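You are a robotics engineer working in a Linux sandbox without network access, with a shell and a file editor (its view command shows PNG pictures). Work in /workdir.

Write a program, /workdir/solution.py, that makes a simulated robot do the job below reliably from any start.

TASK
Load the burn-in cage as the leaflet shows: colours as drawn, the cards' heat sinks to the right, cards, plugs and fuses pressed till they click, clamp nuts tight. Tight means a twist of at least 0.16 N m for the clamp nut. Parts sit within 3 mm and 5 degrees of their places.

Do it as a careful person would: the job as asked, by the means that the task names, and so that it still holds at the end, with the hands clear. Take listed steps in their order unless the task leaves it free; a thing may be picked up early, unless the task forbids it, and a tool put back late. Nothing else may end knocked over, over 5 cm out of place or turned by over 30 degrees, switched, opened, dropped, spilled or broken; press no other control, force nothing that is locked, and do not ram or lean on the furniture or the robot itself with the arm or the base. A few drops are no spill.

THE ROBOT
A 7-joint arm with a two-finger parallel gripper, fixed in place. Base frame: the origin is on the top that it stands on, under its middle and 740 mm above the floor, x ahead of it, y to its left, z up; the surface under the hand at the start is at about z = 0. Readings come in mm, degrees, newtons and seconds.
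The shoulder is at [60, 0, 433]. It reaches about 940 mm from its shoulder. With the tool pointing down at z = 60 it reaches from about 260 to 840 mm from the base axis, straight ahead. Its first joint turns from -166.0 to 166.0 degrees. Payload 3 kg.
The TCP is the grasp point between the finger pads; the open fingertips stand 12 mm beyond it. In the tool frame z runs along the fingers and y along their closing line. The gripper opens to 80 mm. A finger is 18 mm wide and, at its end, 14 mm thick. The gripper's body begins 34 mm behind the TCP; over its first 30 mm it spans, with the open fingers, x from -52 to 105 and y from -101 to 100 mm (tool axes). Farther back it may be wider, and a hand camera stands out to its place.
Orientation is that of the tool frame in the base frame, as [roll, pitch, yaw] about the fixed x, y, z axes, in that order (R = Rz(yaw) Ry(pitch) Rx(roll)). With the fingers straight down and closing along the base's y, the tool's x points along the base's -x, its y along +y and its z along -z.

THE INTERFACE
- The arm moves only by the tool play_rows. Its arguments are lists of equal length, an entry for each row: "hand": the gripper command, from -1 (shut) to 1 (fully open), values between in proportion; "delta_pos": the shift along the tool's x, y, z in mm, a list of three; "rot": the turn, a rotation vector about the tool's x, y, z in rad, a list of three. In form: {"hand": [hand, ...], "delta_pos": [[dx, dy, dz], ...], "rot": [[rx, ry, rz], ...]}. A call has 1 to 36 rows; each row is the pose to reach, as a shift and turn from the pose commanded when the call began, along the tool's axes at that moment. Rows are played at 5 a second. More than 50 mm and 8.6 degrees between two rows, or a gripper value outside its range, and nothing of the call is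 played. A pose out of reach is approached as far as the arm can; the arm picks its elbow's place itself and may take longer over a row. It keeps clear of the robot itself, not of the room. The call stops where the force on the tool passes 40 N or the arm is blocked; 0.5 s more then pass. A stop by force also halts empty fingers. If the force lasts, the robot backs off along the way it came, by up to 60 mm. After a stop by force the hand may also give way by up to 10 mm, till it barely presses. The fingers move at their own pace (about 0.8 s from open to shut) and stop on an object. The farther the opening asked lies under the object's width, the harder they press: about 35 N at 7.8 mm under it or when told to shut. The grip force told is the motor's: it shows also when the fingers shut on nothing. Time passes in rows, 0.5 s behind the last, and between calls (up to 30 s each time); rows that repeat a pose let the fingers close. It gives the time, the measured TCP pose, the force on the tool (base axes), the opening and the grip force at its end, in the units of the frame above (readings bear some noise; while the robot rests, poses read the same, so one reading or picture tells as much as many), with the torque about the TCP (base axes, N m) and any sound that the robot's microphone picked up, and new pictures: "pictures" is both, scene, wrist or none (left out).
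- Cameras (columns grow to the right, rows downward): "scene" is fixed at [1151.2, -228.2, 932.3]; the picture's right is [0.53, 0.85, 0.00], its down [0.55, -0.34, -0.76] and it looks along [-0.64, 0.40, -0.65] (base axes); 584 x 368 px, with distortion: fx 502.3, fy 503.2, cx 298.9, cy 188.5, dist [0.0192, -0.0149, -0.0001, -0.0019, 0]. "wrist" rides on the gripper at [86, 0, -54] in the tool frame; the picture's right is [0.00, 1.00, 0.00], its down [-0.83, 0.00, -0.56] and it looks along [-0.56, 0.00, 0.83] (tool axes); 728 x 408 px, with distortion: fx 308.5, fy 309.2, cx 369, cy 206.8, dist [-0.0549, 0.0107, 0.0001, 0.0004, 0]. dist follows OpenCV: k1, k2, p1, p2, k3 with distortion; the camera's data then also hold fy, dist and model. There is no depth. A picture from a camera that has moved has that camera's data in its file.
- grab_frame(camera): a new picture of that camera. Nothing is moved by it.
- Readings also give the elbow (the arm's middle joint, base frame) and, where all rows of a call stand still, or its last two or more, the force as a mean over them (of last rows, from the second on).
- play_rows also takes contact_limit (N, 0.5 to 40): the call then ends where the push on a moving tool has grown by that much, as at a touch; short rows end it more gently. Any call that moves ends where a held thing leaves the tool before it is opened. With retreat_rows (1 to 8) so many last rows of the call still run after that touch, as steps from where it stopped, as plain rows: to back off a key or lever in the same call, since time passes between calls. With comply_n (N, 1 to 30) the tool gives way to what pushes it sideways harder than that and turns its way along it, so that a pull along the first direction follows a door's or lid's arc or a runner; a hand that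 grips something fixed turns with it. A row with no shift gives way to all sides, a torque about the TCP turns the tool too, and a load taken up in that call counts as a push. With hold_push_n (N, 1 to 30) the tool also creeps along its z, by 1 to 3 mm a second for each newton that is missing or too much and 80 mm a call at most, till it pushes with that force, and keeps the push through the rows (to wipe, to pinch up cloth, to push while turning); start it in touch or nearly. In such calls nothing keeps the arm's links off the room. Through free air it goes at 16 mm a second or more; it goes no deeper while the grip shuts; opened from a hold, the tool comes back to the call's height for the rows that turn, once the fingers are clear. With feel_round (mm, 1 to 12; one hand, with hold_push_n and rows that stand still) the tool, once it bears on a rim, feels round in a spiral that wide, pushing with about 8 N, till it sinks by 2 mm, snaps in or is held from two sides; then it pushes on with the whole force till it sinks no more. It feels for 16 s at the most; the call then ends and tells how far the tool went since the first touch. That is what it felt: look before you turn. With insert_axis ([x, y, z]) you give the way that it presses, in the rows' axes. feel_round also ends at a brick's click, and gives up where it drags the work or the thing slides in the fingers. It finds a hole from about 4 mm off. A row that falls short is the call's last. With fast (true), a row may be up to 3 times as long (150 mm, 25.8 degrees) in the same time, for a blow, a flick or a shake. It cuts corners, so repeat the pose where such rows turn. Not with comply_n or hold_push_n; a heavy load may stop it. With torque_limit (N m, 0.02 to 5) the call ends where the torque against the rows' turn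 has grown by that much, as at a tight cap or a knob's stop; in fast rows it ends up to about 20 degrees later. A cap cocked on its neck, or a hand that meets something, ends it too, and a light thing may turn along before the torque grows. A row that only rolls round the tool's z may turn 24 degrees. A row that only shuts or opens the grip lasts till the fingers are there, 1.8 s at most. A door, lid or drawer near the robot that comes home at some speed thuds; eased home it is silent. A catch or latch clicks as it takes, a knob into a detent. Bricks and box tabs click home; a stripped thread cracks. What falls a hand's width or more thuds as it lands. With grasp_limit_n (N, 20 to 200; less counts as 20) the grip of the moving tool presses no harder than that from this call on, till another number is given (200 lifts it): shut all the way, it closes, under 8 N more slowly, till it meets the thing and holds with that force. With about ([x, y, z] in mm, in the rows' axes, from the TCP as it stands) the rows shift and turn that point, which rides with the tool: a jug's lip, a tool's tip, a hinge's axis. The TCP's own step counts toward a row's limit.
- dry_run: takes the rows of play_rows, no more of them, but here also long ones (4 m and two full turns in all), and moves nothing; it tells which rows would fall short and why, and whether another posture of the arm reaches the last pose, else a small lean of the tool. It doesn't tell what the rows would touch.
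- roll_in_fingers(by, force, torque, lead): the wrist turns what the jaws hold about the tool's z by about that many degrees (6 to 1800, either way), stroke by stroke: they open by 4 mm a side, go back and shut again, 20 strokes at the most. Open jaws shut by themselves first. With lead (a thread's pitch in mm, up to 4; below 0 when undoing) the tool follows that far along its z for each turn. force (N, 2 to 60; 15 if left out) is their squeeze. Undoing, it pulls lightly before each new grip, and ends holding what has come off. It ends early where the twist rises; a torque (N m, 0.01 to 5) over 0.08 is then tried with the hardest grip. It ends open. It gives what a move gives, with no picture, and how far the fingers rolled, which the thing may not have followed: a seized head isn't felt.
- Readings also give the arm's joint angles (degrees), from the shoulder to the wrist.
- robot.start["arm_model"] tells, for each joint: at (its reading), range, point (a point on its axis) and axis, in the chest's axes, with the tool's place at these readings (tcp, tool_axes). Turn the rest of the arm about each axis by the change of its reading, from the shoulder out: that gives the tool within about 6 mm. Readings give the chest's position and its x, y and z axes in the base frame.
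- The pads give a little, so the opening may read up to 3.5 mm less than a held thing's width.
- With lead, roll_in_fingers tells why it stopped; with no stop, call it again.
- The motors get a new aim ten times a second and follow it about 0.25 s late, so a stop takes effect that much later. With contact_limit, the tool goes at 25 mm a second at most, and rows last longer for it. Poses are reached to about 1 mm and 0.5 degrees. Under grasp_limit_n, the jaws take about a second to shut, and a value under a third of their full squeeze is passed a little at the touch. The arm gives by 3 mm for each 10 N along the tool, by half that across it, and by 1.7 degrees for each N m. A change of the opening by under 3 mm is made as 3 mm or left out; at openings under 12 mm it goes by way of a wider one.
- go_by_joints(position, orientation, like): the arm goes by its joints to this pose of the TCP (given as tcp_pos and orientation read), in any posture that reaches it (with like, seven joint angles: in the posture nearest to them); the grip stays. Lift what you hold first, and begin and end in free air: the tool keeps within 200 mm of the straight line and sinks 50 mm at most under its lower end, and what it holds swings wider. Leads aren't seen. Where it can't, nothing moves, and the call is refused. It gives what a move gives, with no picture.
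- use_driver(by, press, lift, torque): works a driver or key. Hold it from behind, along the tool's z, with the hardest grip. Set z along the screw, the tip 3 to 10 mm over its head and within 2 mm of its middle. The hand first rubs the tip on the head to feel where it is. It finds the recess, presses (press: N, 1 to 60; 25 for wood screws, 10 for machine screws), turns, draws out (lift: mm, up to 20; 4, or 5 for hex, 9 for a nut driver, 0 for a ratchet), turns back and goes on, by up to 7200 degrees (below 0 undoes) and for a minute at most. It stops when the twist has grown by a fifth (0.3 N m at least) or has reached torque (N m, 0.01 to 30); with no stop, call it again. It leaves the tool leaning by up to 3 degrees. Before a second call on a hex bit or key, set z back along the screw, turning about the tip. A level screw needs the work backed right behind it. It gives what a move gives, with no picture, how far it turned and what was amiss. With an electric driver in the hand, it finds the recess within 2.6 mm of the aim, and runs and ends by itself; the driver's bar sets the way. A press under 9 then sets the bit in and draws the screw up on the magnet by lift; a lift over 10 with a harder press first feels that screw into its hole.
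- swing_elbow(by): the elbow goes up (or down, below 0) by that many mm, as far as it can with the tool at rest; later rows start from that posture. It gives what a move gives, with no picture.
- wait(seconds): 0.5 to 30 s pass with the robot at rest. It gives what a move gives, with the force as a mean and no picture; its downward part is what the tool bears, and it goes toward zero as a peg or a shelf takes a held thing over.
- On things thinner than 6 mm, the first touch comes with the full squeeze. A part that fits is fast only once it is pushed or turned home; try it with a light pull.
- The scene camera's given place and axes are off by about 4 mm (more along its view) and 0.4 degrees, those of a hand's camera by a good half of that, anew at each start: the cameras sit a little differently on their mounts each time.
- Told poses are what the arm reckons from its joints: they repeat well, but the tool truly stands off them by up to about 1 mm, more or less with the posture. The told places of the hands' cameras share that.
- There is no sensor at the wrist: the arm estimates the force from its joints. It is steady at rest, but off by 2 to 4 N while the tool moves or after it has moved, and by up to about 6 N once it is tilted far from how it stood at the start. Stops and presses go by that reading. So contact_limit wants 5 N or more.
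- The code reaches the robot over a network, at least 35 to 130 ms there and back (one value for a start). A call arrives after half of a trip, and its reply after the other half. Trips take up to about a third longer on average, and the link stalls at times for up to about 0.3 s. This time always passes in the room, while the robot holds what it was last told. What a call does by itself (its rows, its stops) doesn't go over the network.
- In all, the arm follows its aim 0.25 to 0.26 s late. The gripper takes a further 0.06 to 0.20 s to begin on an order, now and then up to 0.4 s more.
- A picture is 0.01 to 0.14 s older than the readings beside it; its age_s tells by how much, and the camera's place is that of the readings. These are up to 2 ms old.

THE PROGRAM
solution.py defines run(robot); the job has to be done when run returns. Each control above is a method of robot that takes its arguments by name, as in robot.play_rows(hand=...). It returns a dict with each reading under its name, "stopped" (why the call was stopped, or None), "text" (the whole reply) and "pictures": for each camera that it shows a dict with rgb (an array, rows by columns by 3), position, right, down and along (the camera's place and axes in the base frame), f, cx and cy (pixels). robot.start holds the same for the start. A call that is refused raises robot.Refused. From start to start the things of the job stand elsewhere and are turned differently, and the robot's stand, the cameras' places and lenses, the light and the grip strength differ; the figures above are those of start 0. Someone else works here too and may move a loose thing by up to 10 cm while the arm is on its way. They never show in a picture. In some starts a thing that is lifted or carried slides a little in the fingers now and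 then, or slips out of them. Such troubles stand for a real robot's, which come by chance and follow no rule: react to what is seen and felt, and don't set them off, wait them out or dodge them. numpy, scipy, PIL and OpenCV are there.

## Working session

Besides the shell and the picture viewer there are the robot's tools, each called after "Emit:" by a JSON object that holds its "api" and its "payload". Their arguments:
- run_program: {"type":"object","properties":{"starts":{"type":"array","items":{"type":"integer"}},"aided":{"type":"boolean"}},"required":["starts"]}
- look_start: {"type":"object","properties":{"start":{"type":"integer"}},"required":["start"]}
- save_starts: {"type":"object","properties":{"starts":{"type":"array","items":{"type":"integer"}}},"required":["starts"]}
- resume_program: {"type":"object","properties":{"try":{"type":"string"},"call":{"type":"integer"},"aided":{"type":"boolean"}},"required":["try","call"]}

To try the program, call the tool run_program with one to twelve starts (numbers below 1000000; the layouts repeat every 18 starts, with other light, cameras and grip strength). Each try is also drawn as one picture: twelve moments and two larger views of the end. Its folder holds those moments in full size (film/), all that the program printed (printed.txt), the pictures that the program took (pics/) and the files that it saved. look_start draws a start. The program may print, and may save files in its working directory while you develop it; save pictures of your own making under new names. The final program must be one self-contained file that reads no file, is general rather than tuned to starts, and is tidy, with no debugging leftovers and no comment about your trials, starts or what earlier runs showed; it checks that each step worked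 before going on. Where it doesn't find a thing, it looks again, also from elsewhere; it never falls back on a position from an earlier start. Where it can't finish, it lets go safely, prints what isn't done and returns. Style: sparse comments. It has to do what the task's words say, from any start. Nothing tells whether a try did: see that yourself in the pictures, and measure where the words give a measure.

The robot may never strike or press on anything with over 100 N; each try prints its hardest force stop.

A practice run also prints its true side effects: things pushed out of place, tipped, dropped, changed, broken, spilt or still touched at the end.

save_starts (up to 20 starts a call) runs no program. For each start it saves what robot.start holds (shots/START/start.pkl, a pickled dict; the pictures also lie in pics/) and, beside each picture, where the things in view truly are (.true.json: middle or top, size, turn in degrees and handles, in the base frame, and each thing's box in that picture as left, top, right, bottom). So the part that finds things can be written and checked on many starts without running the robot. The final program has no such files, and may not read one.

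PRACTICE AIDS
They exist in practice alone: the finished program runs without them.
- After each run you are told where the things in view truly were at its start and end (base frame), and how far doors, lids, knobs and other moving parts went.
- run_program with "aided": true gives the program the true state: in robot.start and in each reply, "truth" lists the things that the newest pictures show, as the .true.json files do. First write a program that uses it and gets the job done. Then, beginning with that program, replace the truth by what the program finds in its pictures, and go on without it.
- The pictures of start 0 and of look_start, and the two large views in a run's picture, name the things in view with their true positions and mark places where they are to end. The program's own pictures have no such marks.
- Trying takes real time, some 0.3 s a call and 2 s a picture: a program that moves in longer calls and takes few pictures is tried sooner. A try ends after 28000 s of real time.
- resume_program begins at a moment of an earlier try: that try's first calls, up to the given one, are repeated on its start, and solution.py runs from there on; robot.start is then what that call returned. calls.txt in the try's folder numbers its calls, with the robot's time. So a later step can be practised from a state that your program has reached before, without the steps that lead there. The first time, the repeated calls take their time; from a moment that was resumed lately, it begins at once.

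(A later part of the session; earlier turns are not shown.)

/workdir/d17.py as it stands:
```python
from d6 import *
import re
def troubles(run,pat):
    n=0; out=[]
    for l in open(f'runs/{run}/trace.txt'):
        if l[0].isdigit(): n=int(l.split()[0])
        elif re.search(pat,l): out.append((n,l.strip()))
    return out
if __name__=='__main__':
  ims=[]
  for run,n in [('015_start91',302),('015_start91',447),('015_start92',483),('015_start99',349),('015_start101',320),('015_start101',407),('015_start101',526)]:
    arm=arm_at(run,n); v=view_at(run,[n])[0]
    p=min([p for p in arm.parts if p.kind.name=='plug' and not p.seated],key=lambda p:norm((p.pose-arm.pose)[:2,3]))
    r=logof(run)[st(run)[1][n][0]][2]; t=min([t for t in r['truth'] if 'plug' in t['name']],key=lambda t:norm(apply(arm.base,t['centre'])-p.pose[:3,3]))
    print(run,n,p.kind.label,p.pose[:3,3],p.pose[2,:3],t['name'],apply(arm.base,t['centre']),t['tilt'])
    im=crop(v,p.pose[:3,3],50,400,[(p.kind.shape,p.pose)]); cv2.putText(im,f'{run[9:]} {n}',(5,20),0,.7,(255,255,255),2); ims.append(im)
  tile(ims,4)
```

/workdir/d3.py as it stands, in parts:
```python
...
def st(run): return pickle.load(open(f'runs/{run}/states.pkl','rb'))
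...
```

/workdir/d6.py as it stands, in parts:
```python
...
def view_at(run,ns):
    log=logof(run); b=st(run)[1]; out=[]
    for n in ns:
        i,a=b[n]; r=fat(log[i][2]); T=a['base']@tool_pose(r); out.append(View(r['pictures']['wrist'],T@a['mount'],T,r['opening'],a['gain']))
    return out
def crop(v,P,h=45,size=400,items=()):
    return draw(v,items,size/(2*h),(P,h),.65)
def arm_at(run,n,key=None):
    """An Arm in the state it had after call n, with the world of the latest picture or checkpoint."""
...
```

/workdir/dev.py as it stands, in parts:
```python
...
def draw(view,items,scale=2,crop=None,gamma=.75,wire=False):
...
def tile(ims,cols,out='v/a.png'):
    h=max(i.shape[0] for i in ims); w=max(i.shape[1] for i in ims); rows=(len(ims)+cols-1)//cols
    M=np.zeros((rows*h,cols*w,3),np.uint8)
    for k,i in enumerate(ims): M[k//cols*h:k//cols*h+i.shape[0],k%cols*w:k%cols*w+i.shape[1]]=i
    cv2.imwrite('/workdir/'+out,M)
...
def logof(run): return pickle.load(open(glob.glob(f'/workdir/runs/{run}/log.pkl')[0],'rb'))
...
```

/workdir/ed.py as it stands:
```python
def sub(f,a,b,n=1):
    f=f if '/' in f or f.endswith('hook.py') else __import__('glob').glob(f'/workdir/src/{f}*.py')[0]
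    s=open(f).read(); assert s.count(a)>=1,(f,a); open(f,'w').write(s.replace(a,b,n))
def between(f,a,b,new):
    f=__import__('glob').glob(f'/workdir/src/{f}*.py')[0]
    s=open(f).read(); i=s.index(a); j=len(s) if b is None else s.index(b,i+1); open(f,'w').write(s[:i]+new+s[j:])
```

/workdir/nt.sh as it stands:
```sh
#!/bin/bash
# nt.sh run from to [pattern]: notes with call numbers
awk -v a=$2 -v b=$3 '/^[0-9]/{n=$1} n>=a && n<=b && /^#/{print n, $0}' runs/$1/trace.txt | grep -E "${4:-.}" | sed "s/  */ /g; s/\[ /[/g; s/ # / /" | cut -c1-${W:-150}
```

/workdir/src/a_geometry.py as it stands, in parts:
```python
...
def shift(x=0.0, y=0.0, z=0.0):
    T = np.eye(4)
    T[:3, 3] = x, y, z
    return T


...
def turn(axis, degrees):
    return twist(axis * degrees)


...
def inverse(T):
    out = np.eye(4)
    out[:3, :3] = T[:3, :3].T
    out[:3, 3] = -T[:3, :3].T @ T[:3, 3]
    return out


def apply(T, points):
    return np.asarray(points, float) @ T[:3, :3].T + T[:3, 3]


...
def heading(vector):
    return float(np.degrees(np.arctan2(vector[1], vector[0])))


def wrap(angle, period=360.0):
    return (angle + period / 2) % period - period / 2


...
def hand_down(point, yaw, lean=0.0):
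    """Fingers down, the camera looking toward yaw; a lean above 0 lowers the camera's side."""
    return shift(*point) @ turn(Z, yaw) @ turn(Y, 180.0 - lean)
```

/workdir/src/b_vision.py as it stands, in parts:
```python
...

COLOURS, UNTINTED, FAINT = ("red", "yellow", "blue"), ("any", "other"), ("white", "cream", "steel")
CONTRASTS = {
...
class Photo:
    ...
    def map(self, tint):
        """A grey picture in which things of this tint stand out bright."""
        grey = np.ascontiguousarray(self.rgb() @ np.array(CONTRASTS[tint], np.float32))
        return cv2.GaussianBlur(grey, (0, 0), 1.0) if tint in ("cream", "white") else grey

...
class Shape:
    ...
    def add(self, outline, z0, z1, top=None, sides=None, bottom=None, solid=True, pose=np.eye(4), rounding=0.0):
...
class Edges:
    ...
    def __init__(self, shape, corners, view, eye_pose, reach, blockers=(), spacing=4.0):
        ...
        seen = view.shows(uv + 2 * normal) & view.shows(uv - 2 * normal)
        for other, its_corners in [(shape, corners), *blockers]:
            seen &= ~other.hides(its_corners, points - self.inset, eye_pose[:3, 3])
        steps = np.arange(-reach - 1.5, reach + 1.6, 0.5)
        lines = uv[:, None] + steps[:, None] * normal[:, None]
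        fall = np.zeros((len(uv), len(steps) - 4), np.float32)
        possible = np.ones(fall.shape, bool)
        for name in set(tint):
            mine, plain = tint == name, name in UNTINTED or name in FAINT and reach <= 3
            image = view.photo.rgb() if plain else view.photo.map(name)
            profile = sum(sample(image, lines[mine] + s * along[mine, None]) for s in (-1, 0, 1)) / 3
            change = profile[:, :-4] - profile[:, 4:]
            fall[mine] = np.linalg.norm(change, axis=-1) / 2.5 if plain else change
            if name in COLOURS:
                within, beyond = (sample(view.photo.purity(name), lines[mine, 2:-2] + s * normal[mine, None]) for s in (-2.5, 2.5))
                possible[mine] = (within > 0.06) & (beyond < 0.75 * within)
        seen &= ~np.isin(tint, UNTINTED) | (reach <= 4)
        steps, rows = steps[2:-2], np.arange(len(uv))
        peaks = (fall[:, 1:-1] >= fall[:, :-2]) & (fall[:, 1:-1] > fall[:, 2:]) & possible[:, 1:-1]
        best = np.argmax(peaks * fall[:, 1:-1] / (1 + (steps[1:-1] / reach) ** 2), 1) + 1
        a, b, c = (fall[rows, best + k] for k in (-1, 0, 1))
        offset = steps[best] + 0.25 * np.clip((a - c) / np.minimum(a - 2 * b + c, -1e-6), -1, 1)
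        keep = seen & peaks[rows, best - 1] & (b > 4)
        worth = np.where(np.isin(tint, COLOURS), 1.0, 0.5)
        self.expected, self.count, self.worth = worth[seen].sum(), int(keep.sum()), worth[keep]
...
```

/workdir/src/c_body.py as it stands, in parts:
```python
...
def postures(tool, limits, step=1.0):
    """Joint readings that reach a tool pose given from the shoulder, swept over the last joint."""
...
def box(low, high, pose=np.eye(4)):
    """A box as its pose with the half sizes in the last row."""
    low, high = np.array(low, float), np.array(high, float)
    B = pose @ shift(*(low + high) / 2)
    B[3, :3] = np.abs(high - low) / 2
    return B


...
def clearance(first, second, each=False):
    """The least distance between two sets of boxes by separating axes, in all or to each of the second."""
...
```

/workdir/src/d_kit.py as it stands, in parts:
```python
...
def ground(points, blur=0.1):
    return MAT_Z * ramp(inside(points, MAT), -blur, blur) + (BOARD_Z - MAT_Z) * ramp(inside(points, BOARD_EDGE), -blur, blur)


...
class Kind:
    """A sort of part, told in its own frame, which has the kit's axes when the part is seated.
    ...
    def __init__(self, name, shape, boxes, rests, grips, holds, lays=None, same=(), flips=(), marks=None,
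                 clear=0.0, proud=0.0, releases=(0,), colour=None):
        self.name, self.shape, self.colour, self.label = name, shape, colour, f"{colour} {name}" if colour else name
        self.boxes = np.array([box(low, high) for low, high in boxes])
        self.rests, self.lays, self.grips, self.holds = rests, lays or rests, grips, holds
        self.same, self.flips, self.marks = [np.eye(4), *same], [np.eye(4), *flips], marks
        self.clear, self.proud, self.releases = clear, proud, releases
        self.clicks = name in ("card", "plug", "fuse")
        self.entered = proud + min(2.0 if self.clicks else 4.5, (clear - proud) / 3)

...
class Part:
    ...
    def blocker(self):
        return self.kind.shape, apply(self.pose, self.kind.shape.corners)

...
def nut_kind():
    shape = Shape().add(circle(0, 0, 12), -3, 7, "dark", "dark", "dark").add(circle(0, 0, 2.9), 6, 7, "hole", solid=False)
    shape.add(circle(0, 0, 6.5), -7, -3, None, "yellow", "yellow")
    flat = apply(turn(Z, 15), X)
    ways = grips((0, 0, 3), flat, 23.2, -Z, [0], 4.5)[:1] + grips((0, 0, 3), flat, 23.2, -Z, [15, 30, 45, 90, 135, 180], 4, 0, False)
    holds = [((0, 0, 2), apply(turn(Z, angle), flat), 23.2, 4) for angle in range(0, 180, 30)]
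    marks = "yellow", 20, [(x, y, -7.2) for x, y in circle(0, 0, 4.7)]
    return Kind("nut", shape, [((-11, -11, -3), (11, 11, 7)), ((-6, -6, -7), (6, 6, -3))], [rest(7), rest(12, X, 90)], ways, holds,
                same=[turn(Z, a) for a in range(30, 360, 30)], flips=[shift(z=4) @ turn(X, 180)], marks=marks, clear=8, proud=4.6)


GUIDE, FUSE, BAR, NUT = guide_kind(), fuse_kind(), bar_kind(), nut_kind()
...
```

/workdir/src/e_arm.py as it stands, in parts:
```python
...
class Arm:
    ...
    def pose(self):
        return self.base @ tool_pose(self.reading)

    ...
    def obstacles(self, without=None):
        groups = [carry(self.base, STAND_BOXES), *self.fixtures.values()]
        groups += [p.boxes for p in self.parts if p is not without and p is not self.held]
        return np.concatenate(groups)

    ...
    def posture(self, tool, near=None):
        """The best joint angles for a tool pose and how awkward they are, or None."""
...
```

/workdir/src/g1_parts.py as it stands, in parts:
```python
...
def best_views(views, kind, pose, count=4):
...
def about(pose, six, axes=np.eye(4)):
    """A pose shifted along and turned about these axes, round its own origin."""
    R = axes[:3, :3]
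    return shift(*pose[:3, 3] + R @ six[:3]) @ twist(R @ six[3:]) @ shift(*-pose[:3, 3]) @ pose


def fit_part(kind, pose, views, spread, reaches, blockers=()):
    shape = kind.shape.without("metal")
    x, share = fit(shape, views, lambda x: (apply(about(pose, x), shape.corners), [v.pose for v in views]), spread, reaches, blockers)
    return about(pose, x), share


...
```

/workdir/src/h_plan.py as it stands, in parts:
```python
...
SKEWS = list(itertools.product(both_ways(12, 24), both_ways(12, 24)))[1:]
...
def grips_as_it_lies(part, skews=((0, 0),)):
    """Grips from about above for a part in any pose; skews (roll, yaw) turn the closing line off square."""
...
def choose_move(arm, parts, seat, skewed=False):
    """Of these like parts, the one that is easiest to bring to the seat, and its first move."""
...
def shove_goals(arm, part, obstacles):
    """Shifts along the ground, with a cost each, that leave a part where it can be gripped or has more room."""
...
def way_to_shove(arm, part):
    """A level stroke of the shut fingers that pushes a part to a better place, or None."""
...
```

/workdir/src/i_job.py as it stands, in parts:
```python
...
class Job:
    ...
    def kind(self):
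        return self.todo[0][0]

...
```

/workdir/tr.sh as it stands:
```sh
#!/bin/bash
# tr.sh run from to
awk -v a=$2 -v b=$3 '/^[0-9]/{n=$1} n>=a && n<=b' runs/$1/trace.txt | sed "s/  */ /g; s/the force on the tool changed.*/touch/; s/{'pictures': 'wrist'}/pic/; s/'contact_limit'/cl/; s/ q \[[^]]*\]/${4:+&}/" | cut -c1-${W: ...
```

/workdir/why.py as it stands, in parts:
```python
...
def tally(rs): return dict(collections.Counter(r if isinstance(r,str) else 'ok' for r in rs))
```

```bash
cd /workdir && cat d21.py why.py | head -70; python3 - <<'E'
from d6 import *
run='020_start196'; b=st(run)[1]; ns=[n for n in sorted(b) if n<40]
V=view_at(run,ns[-14:]); P=np.array([272,202,7.])
best=best_views(V,NUT,shift(*P),2)
ims=[draw(v,[],1.5) for v in best]
log=logof(run); sc=fat(log[0][2])['pictures']['scene']['rgb'][...,::-1]
ims.append(cv2.resize(sc,None,fx=1.8,fy=1.8))
tile(ims,2)
E
```

```text
from d17 import *
from why import *
def desc(st):
    T = st.tool; return f"{T[:3,3].round().astype(int).tolist()} yaw{heading(np.cross(T[:3,1],Z)*-1):.0f} lean{np.degrees(np.arcsin(-T[2,0])):.0f}/{np.degrees(np.arcsin(T[2,1])):.0f} w{st.grip.width:.0f}+{st.opening-st.grip.width:.0f} c{st.cost:.1f}"
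def case(a):
    run,n,*P=a.split(':'); n=int(n); b=st(run)[1]; arm=arm_at(run,min(k for k in b if k>n)); P=np.array(P,float); arm.failures=[]
    part=min([p for p in arm.parts if p.kind.name=='card'],key=lambda p:norm(p.pose[:3,3]-P))
    cps=st(run)[0]; todo=cps[max(k for k in cps if k<=n)]['todo']
    seat=[s for k,s in todo if k==part.kind.label][0]
    return arm,part,seat
if __name__=='__main__':
  for a in sys.argv[1:]:
    arm,part,seat=case(a); pl=Planner(arm,part,seat); gs=grips_as_it_lies(part); t=time.process_time()
    print(a,part.kind.label,len(gs),{w:tally(why_not(arm,g,part.pose,pl.obstacles) for g in gs if g.width==w) for w in {g.width for g in gs}})
    p,m=choose_move(arm,[part],seat); print('   ',m and (round(m.cost),desc(m.take),desc(m.put),m.rest is None),round(time.process_time()-t))
import collections, dev
_src=open('/workdir/src/h_plan.py').read(); _s=_src[_src.index('def stance'):_src.index('def grips_as_it')]
for _k,_r in enumerate(['angle','ground','hand','room/reach','links']): _s=_s.replace('return None',f'return "{_r}"' if _r!='room/reach' else 'return "room" if room<=0.3 else "reach" if not found else "above"',1)
exec(_s.replace('def stance','def why_not'),vars(dev)); why_not=dev.why_not
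def tally(rs): return dict(collections.Counter(r if isinstance(r,str) else 'ok' for r in rs))
```

View /workdir/v/a.png

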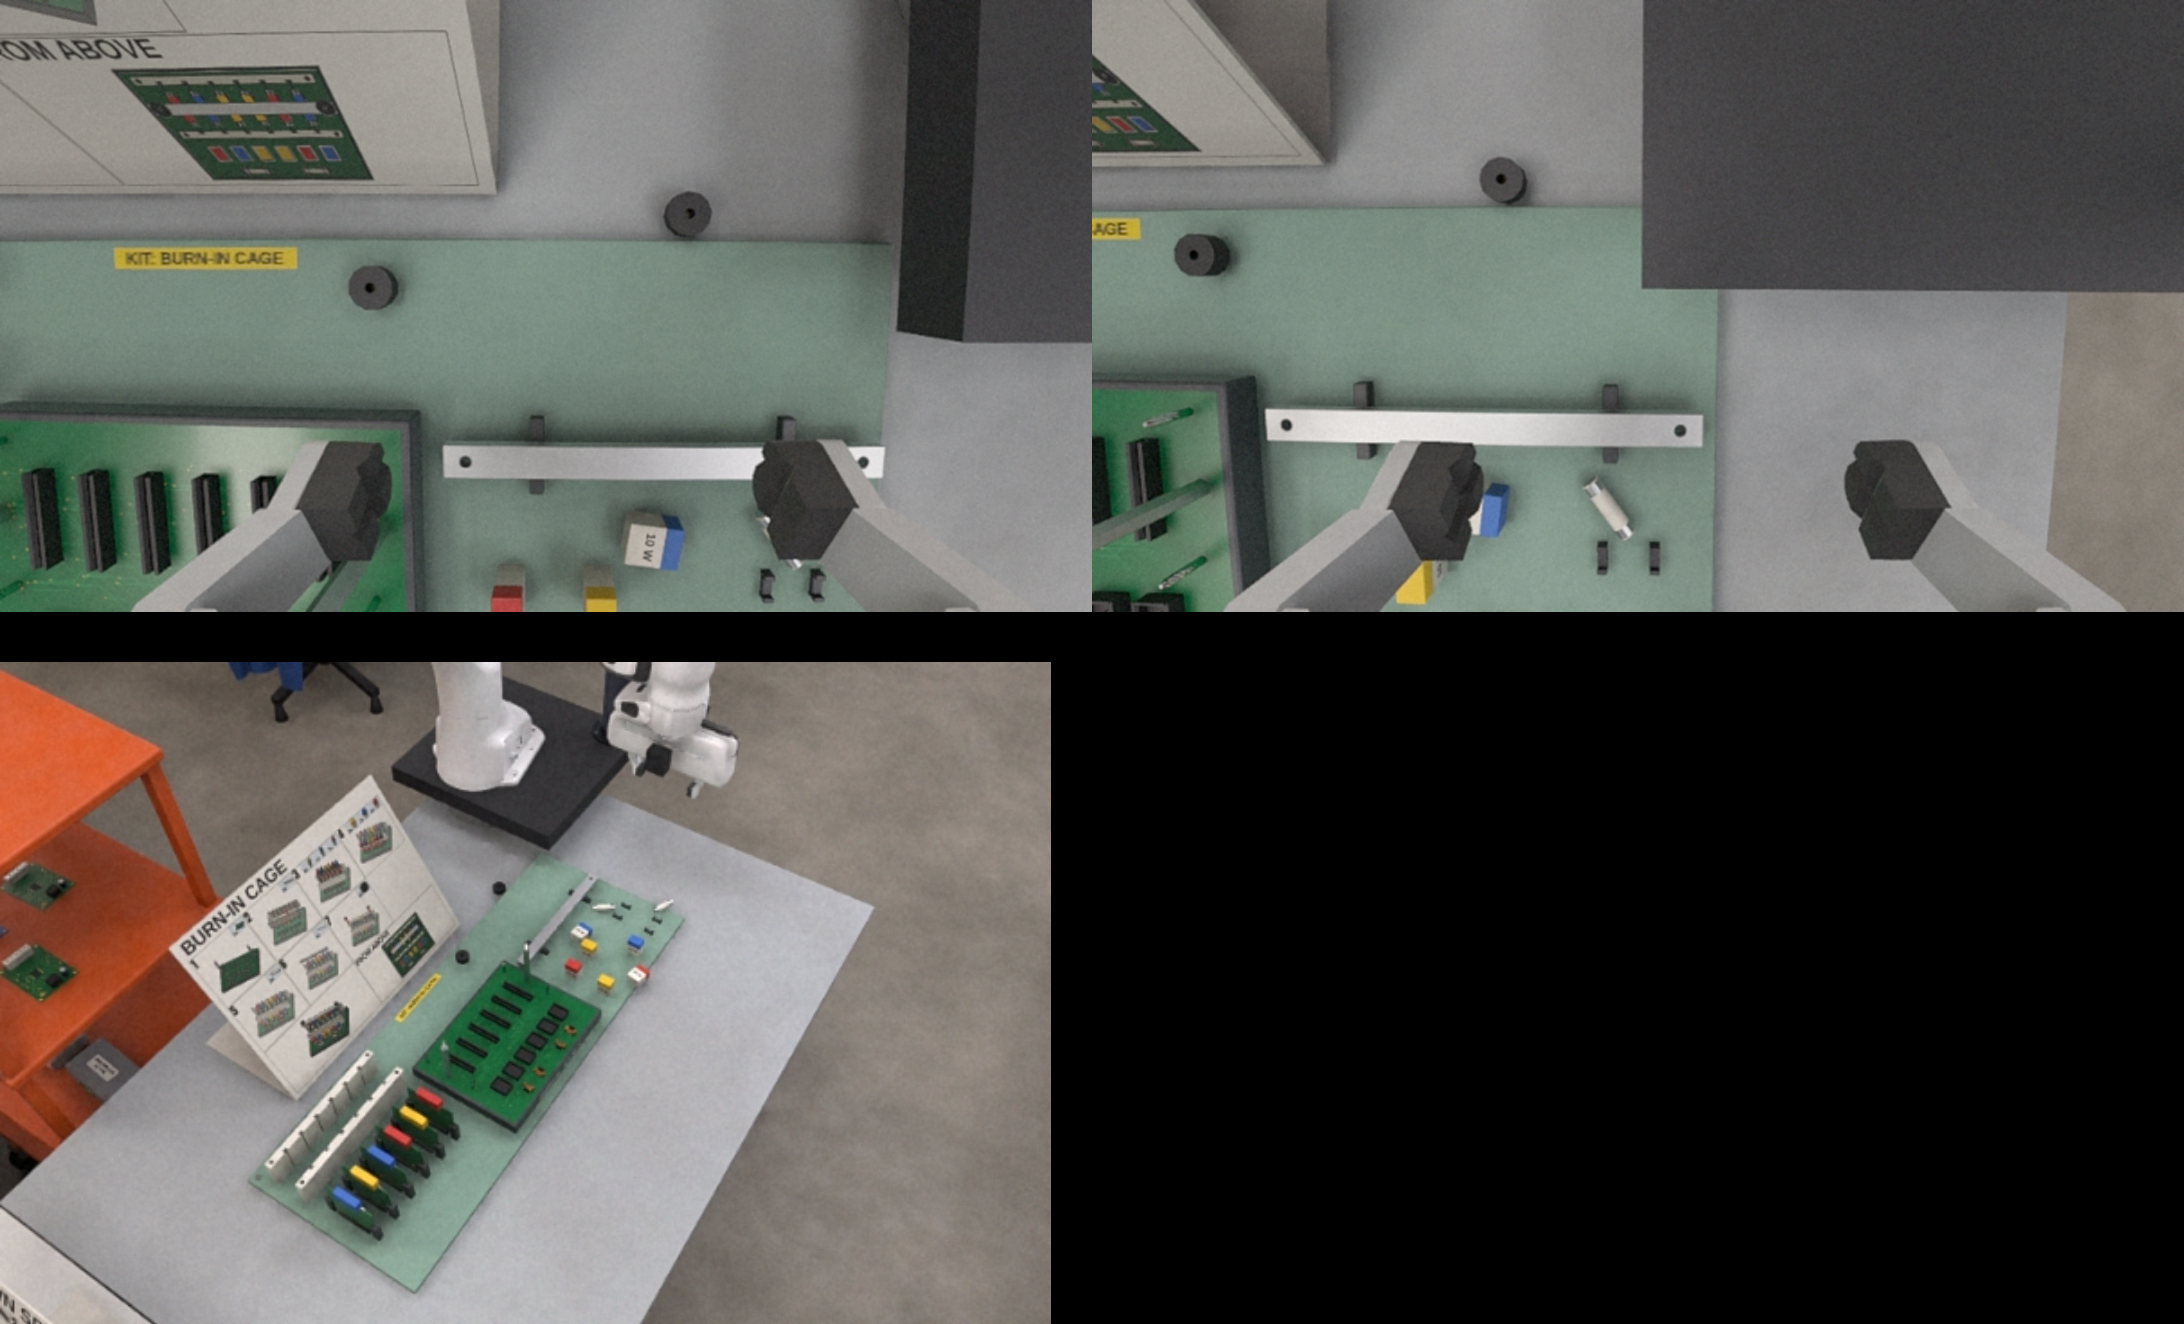

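```bash
cd /workdir && cat ev_plan.py | head -50; cat > t4.py <<'E'
from d21 import *
arm=arm_at('020_start196',446); part=[p for p in arm.parts if p.kind is NUT and not p.seated][0]; print(part.pose[:3,3], apply(inverse(arm.base),part.pose[:3,3]))
obs=arm.obstacles(without=part); arm.failures=[]
for g in NUT.grips: print(round(np.degrees(np.arccos(-g.pose[2,2]))), tally(why_not(arm,g,part.pose@s,obs) for s in NUT.same))
gs=grips_as_it_lies(part); print(len(gs),tally(why_not(arm,g,part.pose,obs) for g in gs))
for yaw in range(0,360,30):
    print(yaw,[ (lambda f: f and round(f[1],1))(arm.posture(hand_down(part.pose[:3,3]+(0,0,11),yaw,l))) for l in (-45,-30,-15,0,15,30,45)],[len(postures(inverse(arm.shoulder)@hand_down(part.pose[:3,3]+(0,0,11),yaw,l),arm.limits,2.)) for l in (-45,-30,-15,0,15,30,45)])
E
python3 t4.py
```

```text
from d21 import *
import multiprocessing as mp
def one(c):
    run,n,i,seat=c; arm=arm_at(run,n); arm.failures=[]; part=arm.parts[i]; t=time.process_time(); sk=0
    p,m=choose_move(arm,[part],seat)
    if not m: sk=1; p,m=choose_move(arm,[part],seat,True)
    s=f"{run[4:]}:{n} {part.kind.label[0]}{part.kind.name[0]} {part.pose[:3,3].round().astype(int).tolist()} {part.pose[2,:3].round(1)} {'SKEW' if sk else ''} t{time.process_time()-t:.0f} "
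    if m: return s+f"c{m.cost:.0f} w{m.take.grip.width:.0f} {'seat' if m.rest is None else 'lay'}"
    pl=Planner(arm,part,seat); return s+str(tally(why_not(arm,g,part.pose,pl.obstacles) for g in grips_as_it_lies(part,SKEWS)))
if __name__=='__main__':
    with mp.Pool(2) as p:
        for s in p.imap(one,pickle.load(open('fallen.pkl','rb'))): print(s.replace('  ',' '))
[272.3  201.55   7.01] [223.83 158.73   7.01]
0 {'ground': 10, 'hand': 2}
15 {'ground': 10, 'hand': 2}
30 {'ground': 11, 'hand': 1}
45 {'ground': 11, 'hand': 1}
90 {'angle': 12}
135 {'angle': 12}
180 {'angle': 12}
15 {'ground': 10, 'hand': 2}
30 {'ground': 11, 'hand': 1}
45 {'ground': 12}
90 {'angle': 12}
135 {'angle': 12}
180 {'angle': 12}
0 {}
0 [2.0, 2.5, 3.0, 2.7, 0.1, 0.4, 0.2] [235, 163, 152, 143, 242, 107, 76]
30 [3.5, None, 5.7, 2.7, 0.0, 0.0, 0.0] [171, 0, 152, 145, 180, 57, 58]
60 [3.2, None, 5.5, 2.7, 0.0, 0.1, 0.0] [152, 0, 201, 172, 199, 53, 48]
90 [1.9, 2.4, 2.9, 2.7, 0.5, 0.4, 0.2] [262, 171, 206, 175, 285, 126, 56]
120 [1.1, 1.6, 2.2, 2.7, 1.2, 0.8, 0.6] [278, 286, 173, 169, 246, 223, 100]
150 [0.6, 0.8, 0.9, 2.7, 2.2, 1.7, 1.0] [109, 178, 211, 143, 170, 270, 261]
180 [0.2, 0.4, 0.1, 2.7, 3.0, 2.5, 2.0] [76, 107, 263, 150, 152, 155, 199]
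210 [0.0, 0.0, 0.0, 2.7, 5.9, None, 3.5] [72, 77, 196, 159, 156, 0, 160]
240 [0.0, 0.1, 0.0, 2.7, 5.5, None, 4.2] [78, 83, 195, 164, 201, 0, 142]
270 [0.2, 0.4, 0.1, 2.7, 2.9, 2.7, 2.9] [88, 138, 292, 175, 199, 175, 266]
300 [0.6, 0.7, 1.0, 2.7, 2.7, 1.6, 1.1] [120, 251, 273, 164, 179, 302, 279]
330 [1.0, 1.7, 2.2, 2.7, 0.9, 0.8, 0.6] [291, 308, 172, 154, 224, 182, 109]
```

```bash
cd /workdir && python3 - <<'E'
import glob,re,numpy as np
P={}
for f in sorted(glob.glob('runs/0[12]*/trace.txt')):
    for l in open(f):
        if l.startswith('# stock'):
            for k,x,y,z in re.findall(r'(\w\w)\[(-?\d+),(-?\d+),(-?\d+)\]',l): P.setdefault(k[1],set()).add((int(x)//3*3,int(y)//3*3,int(z)))
            break
for k in 'pfnb':
    a=np.array(sorted(P[k])); print(k,len(a),a.min(0),a.max(0)); 
    if k in 'fn': print(' '.join(f'{x},{y}' for x,y,z in a))
E
```

```text
p 139 [ 105 -132    8] [321  36  26]
f 58 [ 291 -180    5] [426  33  17]
291,-123 300,-54 300,-51 300,-48 315,-45 315,-6 315,-3 318,15 318,18 318,21 327,18 336,-36 339,-36 339,-9 345,-171 348,-96 348,30 351,-51 351,12 351,15 354,-180 354,33 360,-132 360,-129 363,-129 366,9 369,-27 369,-12 372,-105 372,-102 372,-99 372,-93 375,-108 375,-105 375,-102 375,-102 375,-24 375,-21 378,-135 384,-108 384,-87 387,-69 405,12 408,-90 408,-87 408,-45 408,-33 408,-33 408,-30 408,-30 408,-30 411,-87 411,-63 411,-60 414,-60 417,-48 417,-45 426,0
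n 47 [102 102   7] [282 204  16]
102,162 117,150 120,204 144,174 144,174 150,144 162,102 162,156 165,120 168,120 171,126 177,126 192,174 195,174 198,138 207,165 207,189 210,165 210,165 216,141 225,114 225,141 246,204 258,198 258,198 261,195 261,198 261,198 264,159 264,165 267,138 267,141 267,171 267,174 270,138 270,153 270,156 270,171 273,201 276,126 279,108 279,111 279,111 279,126 282,111 282,132 282,198
b 8 [-267   66   17] [261 150  30]
```

```bash
cd /workdir && cat > /tmp/e.py <<'E'
import sys; sys.path.insert(0,'/workdir')
from ed import *
sub('b','COLOURS, UNTINTED, FAINT = ("red", "yellow", "blue"), ("any", "other"), ("white", "cream", "steel")','COLOURS, FAINT = ("red", "yellow", "blue"), ("white", "cream", "steel")')
sub('b','name in UNTINTED or name in FAINT','name == "any" or name in FAINT')
sub('b','seen &= ~np.isin(tint, UNTINTED) | (reach <= 4)','seen &= (tint != "any") | (reach <= 4)')
sub('d','self.boxes = np.array([box(low, high) for low, high in boxes])','self.boxes = np.array([box(*corners) for corners in boxes])')
sub('d','''    holds = [((0, 0, 2), apply(turn(Z, angle), flat), 23.2, 4) for angle in range(0, 180, 30)]
''','''    holds = [((0, 0, z), apply(turn(Z, angle), flat), 23.2, depth) for angle in range(0, 180, 30) for z, depth in ((2, 4), (4.5, 2))]
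    boxes = [((-8.5, -8.5, -3), (8.5, 8.5, 7), turn(Z, angle)) for angle in (15, 45, 75)] + [((-6, -6, -7), (6, 6, -3))]
''')
sub('d','Kind("nut", shape, [((-11, -11, -3), (11, 11, 7)), ((-6, -6, -7), (6, 6, -3))], [rest(7)','Kind("nut", shape, boxes, [rest(7)')
E
python3 /tmp/e.py; grep -n UNTINTED src/*.py; cat > ev_cover.py <<'E'
from d21 import *
import multiprocessing as mp
cv2.setNumThreads(1)
RUNS=dict(A='020_start192',B='020_start183',C='020_start185',D='016_start122',E='016_start117',F='016_start119')
STEP=dict(nut=18,fuse=15,plug=13,bar=16)
@functools.cache
def scene(stand,name):
    run=RUNS[stand]; cps=st(run)[0]; n=min(k for k,v in cps.items() if 19-len(v['todo'])==STEP[name])
    arm=arm_at(run,n); arm.failures=[]; label,seat=cps[n]['todo'][0]
    part=[p for p in arm.parts if p.kind is KINDS[label] and not p.seated][0]
    return arm,part,seat
def draw_pose(name,part,arm,rng,far):
    region=dict(nut=(95,295,95,210),fuse=(285,430,-185,40),plug=(100,325,-135,40),bar=(255,265,65,75))[name]
    for _ in range(1000):
        p=np.array([rng.uniform(*region[:2]),rng.uniform(*region[2:]),0])
        if far: p+=apply(turn(Z,rng.uniform(0,360)),X*rng.uniform(30,100))
        rest=part.kind.rests[rng.integers(len(part.kind.rests)) if name=='plug' else -1 if name=='bar' else 0]
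        pose=shift(*p[:2],ground(p))@turn(Z,rng.uniform(0,360) if name!='bar' else rng.normal(0,15))@rest
        q=Part(part.kind,pose)
        if np.ptp(ground(q.blocker[1]))<1 and ground(p)<10 and clearance(q.boxes,arm.obstacles(without=part))>0.5: return pose
def one(c):
    stand,name,seed,far=c; arm,part,seat=scene(stand,name); rng=np.random.default_rng(seed)
    part.pose=draw_pose(name,part,arm,rng,far); t=time.process_time(); how='ok'
    p,m=choose_move(arm,[part],seat)
    if not m: how='skew'; p,m=choose_move(arm,[part],seat,True)
    if not m: m=way_to_shove(arm,part); how='shove' if m else 'NONE'
    return c,how,part.pose,m and m.cost,time.process_time()-t
if __name__=='__main__':
    name,n,far=sys.argv[1],int(sys.argv[2]),int(sys.argv[3]); stands=sys.argv[4] if len(sys.argv)>4 else 'ABCDEF'
    with mp.Pool(2) as p: R=p.map(one,[(s,name,k,far) for s in stands for k in range(n)],10)
    for s in stands:
        rs=[r for r in R if r[0][0]==s]; print(s,dict(collections.Counter(r[1] for r in rs)),'cpu',round(max(r[4] for r in rs)),' '.join(f"{r[1][:2]}#{r[0][2]}({r[2][0,3]:.0f},{r[2][1,3]:.0f},{wrap(heading(r[2][:,0]),180):.0f})" for r in rs if r[1]!='ok'))
E
time python3 ev_cover.py nut 60 0; time python3 ev_cover.py fuse 60 0
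```

```text
A {'ok': 60} cpu 1 
B {'ok': 60} cpu 1 
C {'ok': 59, 'skew': 1} cpu 10 sk#28(270,204,12)
D {'ok': 56, 'skew': 2, 'NONE': 2} cpu 30 sk#10(286,119,-62) NO#28(270,204,12) NO#50(290,122,53) sk#51(283,130,-88)
E {'ok': 60} cpu 2 
F {'ok': 60} cpu 1 
A {'ok': 60} cpu 1 
B {'ok': 59, 'shove': 1} cpu 7 sh#55(406,11,79)
C {'ok': 60} cpu 1 
D {'ok': 58, 'shove': 2} cpu 8 sh#28(409,14,-84) sh#55(406,11,79)
E {'ok': 60} cpu 2 
F {'ok': 60} cpu 1 
real	1m23.674s
user	2m32.633s
sys	0m0.620s

real	1m54.149s
user	3m43.740s
sys	0m0.462s
```

```bash
cd /workdir && cat > t4.py <<'E'
from ev_cover import *
for s in 'ABCDEF':
    arm,part,seat=scene(s,'nut'); print(s,'robot at',arm.base[:2,3].round(),round(heading(arm.base[:,0])))
for a in sys.argv[1:]:
    stand,name,seed,far=a.split(':'); arm,part,seat=scene(stand,name); part.pose=draw_pose(name,part,arm,np.random.default_rng(int(seed)),int(far))
    obs=arm.obstacles(without=part); k=part.kind
    print(a,part.pose[:3,3],'base',apply(inverse(arm.base),part.pose[:3,3]),tally(why_not(arm,g,part.pose@s,obs) for s in k.same for g in k.grips))
    for sk in (((0,0),),SKEWS):
        gs=grips_as_it_lies(part,sk); print('   ',len(gs),tally(why_not(arm,g,part.pose,obs) for g in gs))
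    print('    goals',[(round(c),w[:2].round().tolist()) for c,w in shove_goals(arm,part,obs)[:5]])
E
python3 t4.py D:nut:28:0 D:nut:50:0 D:nut:10:0 C:nut:28:0 D:fuse:28:0
```

```text
A robot at [-255. -287.] 0
B robot at [-355. -288.] 0
C robot at [494. 364.] -180
D robot at [449. 309.] 179
E robot at [494. 364.] -135
F robot at [-254. -288.] 45
D:nut:28:0 [270.2  204.35   7.  ] base [177.44 106.16   7.  ] {'ground': 74, 'angle': 72, 'hand': 10}
    168 {'ground': 130, 'hand': 38}
    4032 {'ground': 3706, 'hand': 326}
    goals [(-22, [-75.0, -228.0]), (-20, [-66.0, -199.0]), (-10, [-90.0, -80.0]), (-10, [-117.0, -24.0]), (4, [-112.0, -100.0])]
D:nut:50:0 [289.69 122.24  15.  ] base [157.15 188.09  15.  ] {'hand': 70, 'angle': 72, 'ground': 12, 'room': 2}
    168 {'hand': 140, 'ground': 24, 'room': 4}
    4032 {'hand': 921, 'ground': 3096, 'room': 15}
    goals [(-26, [-26.0, -208.0]), (-26, [-109.0, -144.0]), (-26, [-127.0, -167.0]), (-26, [-22.0, -179.0]), (-25, [-90.0, -120.0])]
D:nut:10:0 [286.2  118.88  15.  ] base [160.61 191.47  15.  ] {'hand': 70, 'angle': 72, 'ground': 12, 'room': 2}
    168 {'hand': 140, 'ground': 24, 'room': 4}
    4032 {'hand': 915, 'room': 20, 'ground': 3096, 'ok': 1}
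    goals [(-28, [-111.0, -179.0]), (-27, [-95.0, -153.0]), (-26, [-6.0, -210.0]), (-26, [-79.0, -128.0]), (-26, [-126.0, -204.0])]
C:nut:28:0 [270.2  204.35   7.  ] base [224.34 159.32   7.  ] {'ground': 74, 'angle': 72, 'hand': 10}
    168 {'ground': 130, 'hand': 36, 'links': 2}
    4032 {'ground': 3706, 'hand': 302, 'links': 7, 'ok': 17}
    goals [(-29, [-75.0, -228.0]), (-28, [-66.0, -199.0]), (-25, [-147.0, -31.0]), (-25, [-67.0, -60.0]), (-24, [-28.0, -85.0])]
D:fuse:28:0 [408.52  14.1    5.15] base [ 37.28 295.06   5.15] {'hand': 28, 'ground': 98}
    126 {'ground': 126}
    632 {'ground': 632}
    goals [(-30, [-195.0, -140.0]), (-27, [-62.0, -137.0]), (-23, [-171.0, -122.0]), (-12, [3.0, -30.0]), (7, [-12.0, -27.0])]
```

```bash
cd /workdir && time python3 ev_cover.py nut 30 1 ABCD; time python3 ev_cover.py fuse 30 1 ABCD; time python3 ev_cover.py plug 25 1 ABCD
```

```text
A {'ok': 30} cpu 2 
B {'ok': 30} cpu 1 
C {'ok': 30} cpu 1 
D {'ok': 24, 'NONE': 2, 'skew': 4} cpu 24 NO#1(257,280,-68) sk#3(225,219,41) NO#4(319,148,39) sk#10(305,83,5) sk#13(286,149,28) sk#15(215,216,26)
A {'ok': 29, 'shove': 1} cpu 5 sh#24(275,-123,23)
B {'ok': 28, 'NONE': 1, 'shove': 1} cpu 16 NO#21(501,-27,63) sh#24(275,-123,23)
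C {'ok': 28, 'shove': 2} cpu 7 sh#1(419,105,-68) sh#24(275,-123,23)
D {'ok': 27, 'NONE': 2, 'shove': 1} cpu 12 NO#1(419,105,-68) NO#8(297,115,-47) sh#24(275,-123,23)
A {'ok': 25} cpu 9 
B {'ok': 25} cpu 7 
C {'ok': 25} cpu 7 
D {'ok': 25} cpu 6 
real	1m10.560s
user	1m57.089s
sys	0m0.340s

real	1m23.474s
user	2m33.133s
sys	0m0.366s

real	2m32.655s
user	5m1.511s
sys	0m0.387s
```

```bash
cd /workdir && ./nt.sh 020_start193 410 440; ./nt.sh 020_start193 555 613; ./nt.sh 020_start190 530 575
```

```text
417 hold fuse [-0.06 -0.06] 0.0 0.86
417 board [0.22 -0.22 -0.25] 0.04 0.96
418 hold fuse [0.02 -0.02] 0.0 0.91
418 board [0.09 -0.59 -0.26] -0.04 0.97
420 set in fuse [0.29 0.19 3.48]
422 press way [-45, -75, 58] yaw-90 lean0/0 w0+0 c0.0
425 press 10 2.6 1
426 TROUBLE the fuse did not click home
432 board [0.1 0.07 0.01] -0.0 0.86
432 sits fuse [0.07 -0.12 3.16] [0.01 0.01 0.18] 0.92
556 sight nut [285.05 159.41 14.99] [0.93 3.84] 1.0
557 sight nut [285.02 159.28 15.01] [0.14 1.93] 1.0
563 hold nut [-0.11 -0.15] -0.0 1.0
563 board [0.05 0.03 -0.03] 0.08 0.98
564 hold nut [0.02 -0.01] 0.0 0.9
564 board [0.15 0.05 -0.02] 0.08 0.98
566 set in nut [-0.05 -0.07 4.19]
567 rolled 1210.0 141.8 None
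568 rolled 920.0 139.0 None
569 rolled 362.0 138.4 None
570 rolled 2.0 138.0 the arm has no room for the strokes
571 TROUBLE a nut did not come tight
581 board [0.35 -0.18 -0.13] -0.02 0.89
581 sits nut [-0.13 0.02 -0.09] [-0.12 -0.19 -0.15] 0.92
604 stock 19 nn[108,37,130]1.00
604 CHECKPOINT 604 step 18
609 rolled 350.0 143.1 the twist at the wrist rose to the torque asked for
611 sits nut [0.09 -0.16 0.02] [0. 0.1 0.18] 0.95
531 set in bar [-0.75 0.11 0.32]
534 sits bar [0.09 -0.49 -1.03] [0.02 0.47 -0.08] 0.96
534 CHECKPOINT 534 step 17
534 move nut 0 [269, 142, 26] yaw135 lean-0/0 w23+10 c0.0 [-108, 37, 140] yaw45 lean-0/0 w23+10 c0.0
537 sight nut [269.49 141.54 15.01] [0.44 0.19] 1.0
538 sight nut [269.49 141.54 15.01] [0. 0.09] 0.43
541 TROUBLE the nut was not gripped well
548 board [-0.38 -0.78 0.23] -0.1 0.9
548 sits nut [-0.07 0.27 0.08] [-0.07 -0.02 0. ] 0.25
569 stock 19 nn[164,105,16]0.60 nn[255,89,15]0.52
569 CHECKPOINT 569 step 17
569 move nut 0 [255, 89, 26] yaw134 lean-0/0 w23+10 c0.0 [-108, 37, 140] yaw45 lean-0/0 w23+10 c0.0
572 sight nut [255.84 89.01 15.01] [0.83 3.63] 1.0
573 sight nut [255.67 88.95 15.02] [0.17 6.79] 1.0
```

```bash
cd /workdir && ./tr.sh 020_start193 562 572 q | cut -c1-330; ./tr.sh 020_start193 604 611 q| cut -c1-330; ./tr.sh 020_start193 453 462; grep -h "# rolled" runs/016*/trace.txt runs/020*/trace.txt | cut -c10-40 | awk '{printf "%s/%s%s", $1,$2, ($3=="None"?" ":" "$4"\n")}'
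```

```text
562 go_b t1221 [107.6 37.1 203.2] F [ 1. 2. -0.] o 22.3 q [ 38 18 1 134 -1 28 -185] 
563 play t1222 [107.8 37.1 203.1] F [1. 1. 0.] o 22.3 q [ 38 18 1 134 -1 28 -186] pic 
 T blue driver card [81.6 38. 74. ] 0 1
# hold nut [-0.11 -0.15] -0.0 1.0
# board [ 0.05 0.03 -0.03] 0.08 0.98
564 play t1224 [108.4 36.8 160.4] F [0. 1. 1.] o 22.3 q [ 37 24 2 133 -1 23 -185] pic 
 T blue driver card [81.6 38. 74. ] 0 1
# hold nut [ 0.02 -0.01] 0.0 0.9
# board [ 0.15 0.05 -0.02] 0.08 0.98
565 play t1226 [108.2 36.9 152.4] F [1. 0. 1.] o 22.3 q [ 37 25 2 133 -2 22 -185] 
566 play t1228 [108.1 37. 144.3] F [0. 1. 1.] o 22.0 q [ 37 26 2 132 -2 21 -185] {cl: 7} stopped in row 6: touch
# set in nut [-0.05 -0.07 4.19]
567 roll t1291 [108.1 37.2 141.8] F [ 0. 1. -0.] o 34.8 q [ 62 29 -20 131 25 24 106] {'by': 1800, 'force': 20, 'torque': 0.28, 'lead': 0.8} fingers rolled: 1210.0; strokes: 7
# rolled 1210.0 141.8 None
568 roll t1352 [108.1 37.4 139. ] F [0. 1. 1.] o 34.8 q [ 71 32 -28 130 37 26 119] {'by': 1800, 'force': 20, 'torque': 0.28, 'lead': 0.8} fingers rolled: 920.0; strokes: 6
# rolled 920.0 139.0 None
569 roll t1414 [106.8 35.3 138.4] F [1. 1. 0.] o 34.5 q [108 64 -67 126 81 58 120] {'by': 1800, 'force': 20, 'torque': 0.28, 'lead': 0.8} fingers rolled: 362.0; strokes: 8
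# rolled 362.0 138.4 None
570 roll t1442 [106.6 35.2 138. ] F [ 2. 0. -0.] o 22.3 q [109 65 -67 126 82 58 120] {'by': 1800, 'force': 20, 'torque': 0.28, 'lead': 0.8} fingers rolled: 2.0; strokes: 5; stopped: the arm has no room for the 
# rolled 2.0 138.0 the arm has no room for the strokes
571 play t1444 [106.6 35.2 137.9] F [ 1. 0. -1.] o 22.9 q [109 65 -67 126 82 58 120] out of reach, approached as far as the arm can: row 1 (row 1: joint 7 at its end (1 is at the shoulder); short by 3.0 mm and 
# TROUBLE a nut did not come tight
572 play t1445 [106.6 35.2 137.9] F [ 2. 0. -1.] o 22.9 q [109 65 -67 126 82 58 120] out of reach, approached as far as the arm can: row 1 (row 1: joint 7 at its end (1 is at the shoulder); short by 3.0 mm and 
604 play t1499 [169.8 -35.1 178.1] F [-1. 0. 3.] o 80.0 q [ 34 30 1 117 -30 56 -33] pic 
 T blue driver card [81.6 38. 74. ] 0 1
# stock 19 nn[108,37,130]1.00
# CHECKPOINT 604 step 18
605 go_b t1503 [133. 7.8 204.4] F [0. 0. 2.] o 80.0 q [ 36 21 1 126 -16 45 -109] 
606 go_b t1505 [108.1 37. 240.6] F [ 1. 2. -0.] o 80.0 q [ 39 13 0 134 0 34 -186] 
607 go_b t1507 [108.5 37. 190.6] F [1. 1. 1.] o 80.0 q [ 38 20 1 134 -1 27 -186] 
608 play t1510 [108.4 37. 140.8] F [0. 0. 1.] o 33.1 q [ 38 27 1 132 -2 21 -185] {cl: 7} 
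609 roll t1554 [108.6 36.9 143.1] F [1. 0. 1.] o 34.5 q [ 59 28 -18 132 23 22 -12] {'by': 1800, 'force': 20, 'torque': 0.28, 'lead': 0.8} fingers rolled: 350.0; strokes: 6; stopped: the twist at the wrist rose 
# rolled 350.0 143.1 the twist at the wrist rose to the torque asked for
610 play t1556 [108.4 36.4 177.6] F [ 1. -1. 0.] o 34.5 q [ 62 23 -21 134 19 25 -10] 
611 play t1557 [108.5 36.8 223.1] F [0. 2. 1.] o 34.5 q [ 64 16 -24 134 13 31 -6] pic 
 T hold-down bar [ 1.6 35.9 119. ] -180 0
# sits nut [ 0.09 -0.16 0.02] [0. 0.1 0.18] 0.95
453 play t837 [169.8 -35. 177.8] F [1. 2. 1.] o 79.8 pic 
 T blue driver card [81.6 38. 74. ] 0 1
# stock 19 ff[-45,-75,44]1.00 ff[370,-25,13]0.68 bb[260,71,20]0.91 nn[116,152,15]0.88 nn[284,200,9]0.70
# CHECKPOINT 453 step 14
# press way [-45, -75, 58] yaw-90 lean0/0 w0+0 c1.5
454 play t859 [169.8 -35. 177.7] F [1. 2. 1.] o 0.0 
455 go_b t861 [ 51. -29.1 146.4] F [1. 3. 2.] o 0.0 
456 go_b t862 [-44.9 -75. 146.6] F [1. 1. 1.] o 0.0 
457 go_b t864 [-44.4 -75. 96.4] F [1. 1. 1.] o 0.0 
458 play t865 [-45.4 -75.4 71.1] F [1. 1. 1.] o 0.0 
459 play t868 [-44.9 -75.1 58.2] F [2. 1. 2.] o 0.0 {cl: 10} stopped in row 13: touch
# press 10 0.1 0
460 play t870 [-44.9 -75.1 58.2] F [ 2. -0. 3.] o 0.0 {cl: 22} stopped in row 7: touch
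# press 22 0.1 0
461 play t872 [-44.8 -74.8 58.2] F [-2. -1. 14.] o 0.0 {cl: 35} stopped in row 10: touch
# press 35 0.1 0
462 play t874 [-45.8 -75.6 92.5] F [0. 1. 1.] o 0.0 
# press way [-51, -75, 58] yaw-90 lean0/0 w0+0 c0.0
1210.0/140.5 949.0/136.8 twist
1210.0/142.0 920.0/139.5 62.0/139.2 twist
980.0/142.3 900.0/140.0 326.0/140.0 twist
1190.0/141.8 900.0/140.5 101.0/140.7 twist
1210.0/143.0 910.0/141.3 184.0/142.8 twist
1160.0/142.2 1020.0/139.8 twist
960.0/142.4 900.0/140.2 326.0/138.9 twist
990.0/141.7 900.0/139.2 300.0/138.3 twist
1110.0/142.6 1051.0/140.7 twist
1170.0/142.3 900.0/139.9 132.0/139.4 twist
960.0/145.1 900.0/142.6 374.0/141.8 twist
960.0/144.6 900.0/142.2 326.0/140.8 twist
1210.0/141.5 900.0/139.4 302.0/139.2 twist
1210.0/142.6 920.0/140.7 101.0/140.2 twist
980.0/142.9 900.0/139.6 326.0/139.5 twist
980.0/141.6 1080.0/139.8 149.0/139.2 twist
1100.0/142.6 900.0/141.1 184.0/140.4 twist
950.0/142.3 1080.0/140.8 149.0/140.7 twist
1210.0/142.7 900.0/140.8 115.0/140.4 twist
1170.0/143.6 900.0/141.8 125.0/141.7 twist
1200.0/141.7 900.0/141.2 94.0/141.1 twist
1130.0/141.7 900.0/139.0 149.0/138.1 twist
1210.0/141.6 900.0/139.6 64.0/139.7 twist
1210.0/141.8 920.0/139.0 362.0/138.4 2.0/138.0 arm
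350.0/143.1 twist
1100.0/143.3 1080.0/142.8 2.0/142.8 twist
```

```bash
cd /workdir && cat > t5.py <<'E'
from d6 import *
run='020_start187'; V=view_at(run,[566,567]); arm=arm_at(run,567); p=[p for p in arm.parts if p.kind is FUSE and not p.seated][0]
b=st(run)[1]; W=view_at(run,[n for n in b if 507<n<=528]); W=best_views(W,FUSE,p.pose,4)
ims=[crop(v,p.pose[:3,3],60,400,[(FUSE.shape,p.pose)]) for v in V]+[crop(v,p.pose[:3,3],35,400,[(FUSE.shape,p.pose)]) for v in W]
tile(ims,3)
for name,views in (('near',V),('far',W)):
  for t in (-20,-10,0,10,20):
    s=about(p.pose,np.r_[0,0,abs(t)/4,p.pose[:3,1]*t]); q,sh=fit_part(FUSE,s,views,(3,3,2,4,4,6),(6,4,3,2)); print(name,t,q[:3,3],np.degrees(np.arcsin(q[2,0])).round(),round(sh,2))
E
python3 t5.py
```

```text
near -20 [410.33 -44.01   7.37] 17.0 0.54
near -10 [407.94 -44.92   7.  ] 5.0 0.6
near 0 [408.76 -44.63   8.62] -12.0 0.92
near 10 [408.1  -44.87   9.41] -13.0 0.89
near 20 [410.06 -44.16   9.94] -23.0 0.58
far -20 [409.09 -44.59   9.14] 16.0 0.55
far -10 [408.85 -44.24   5.88] 4.0 0.67
far 0 [408.36 -44.85   8.86] -12.0 0.79
far 10 [408.26 -44.87   8.96] -13.0 0.81
far 20 [408.11 -44.63  11.31] -22.0 0.57
```

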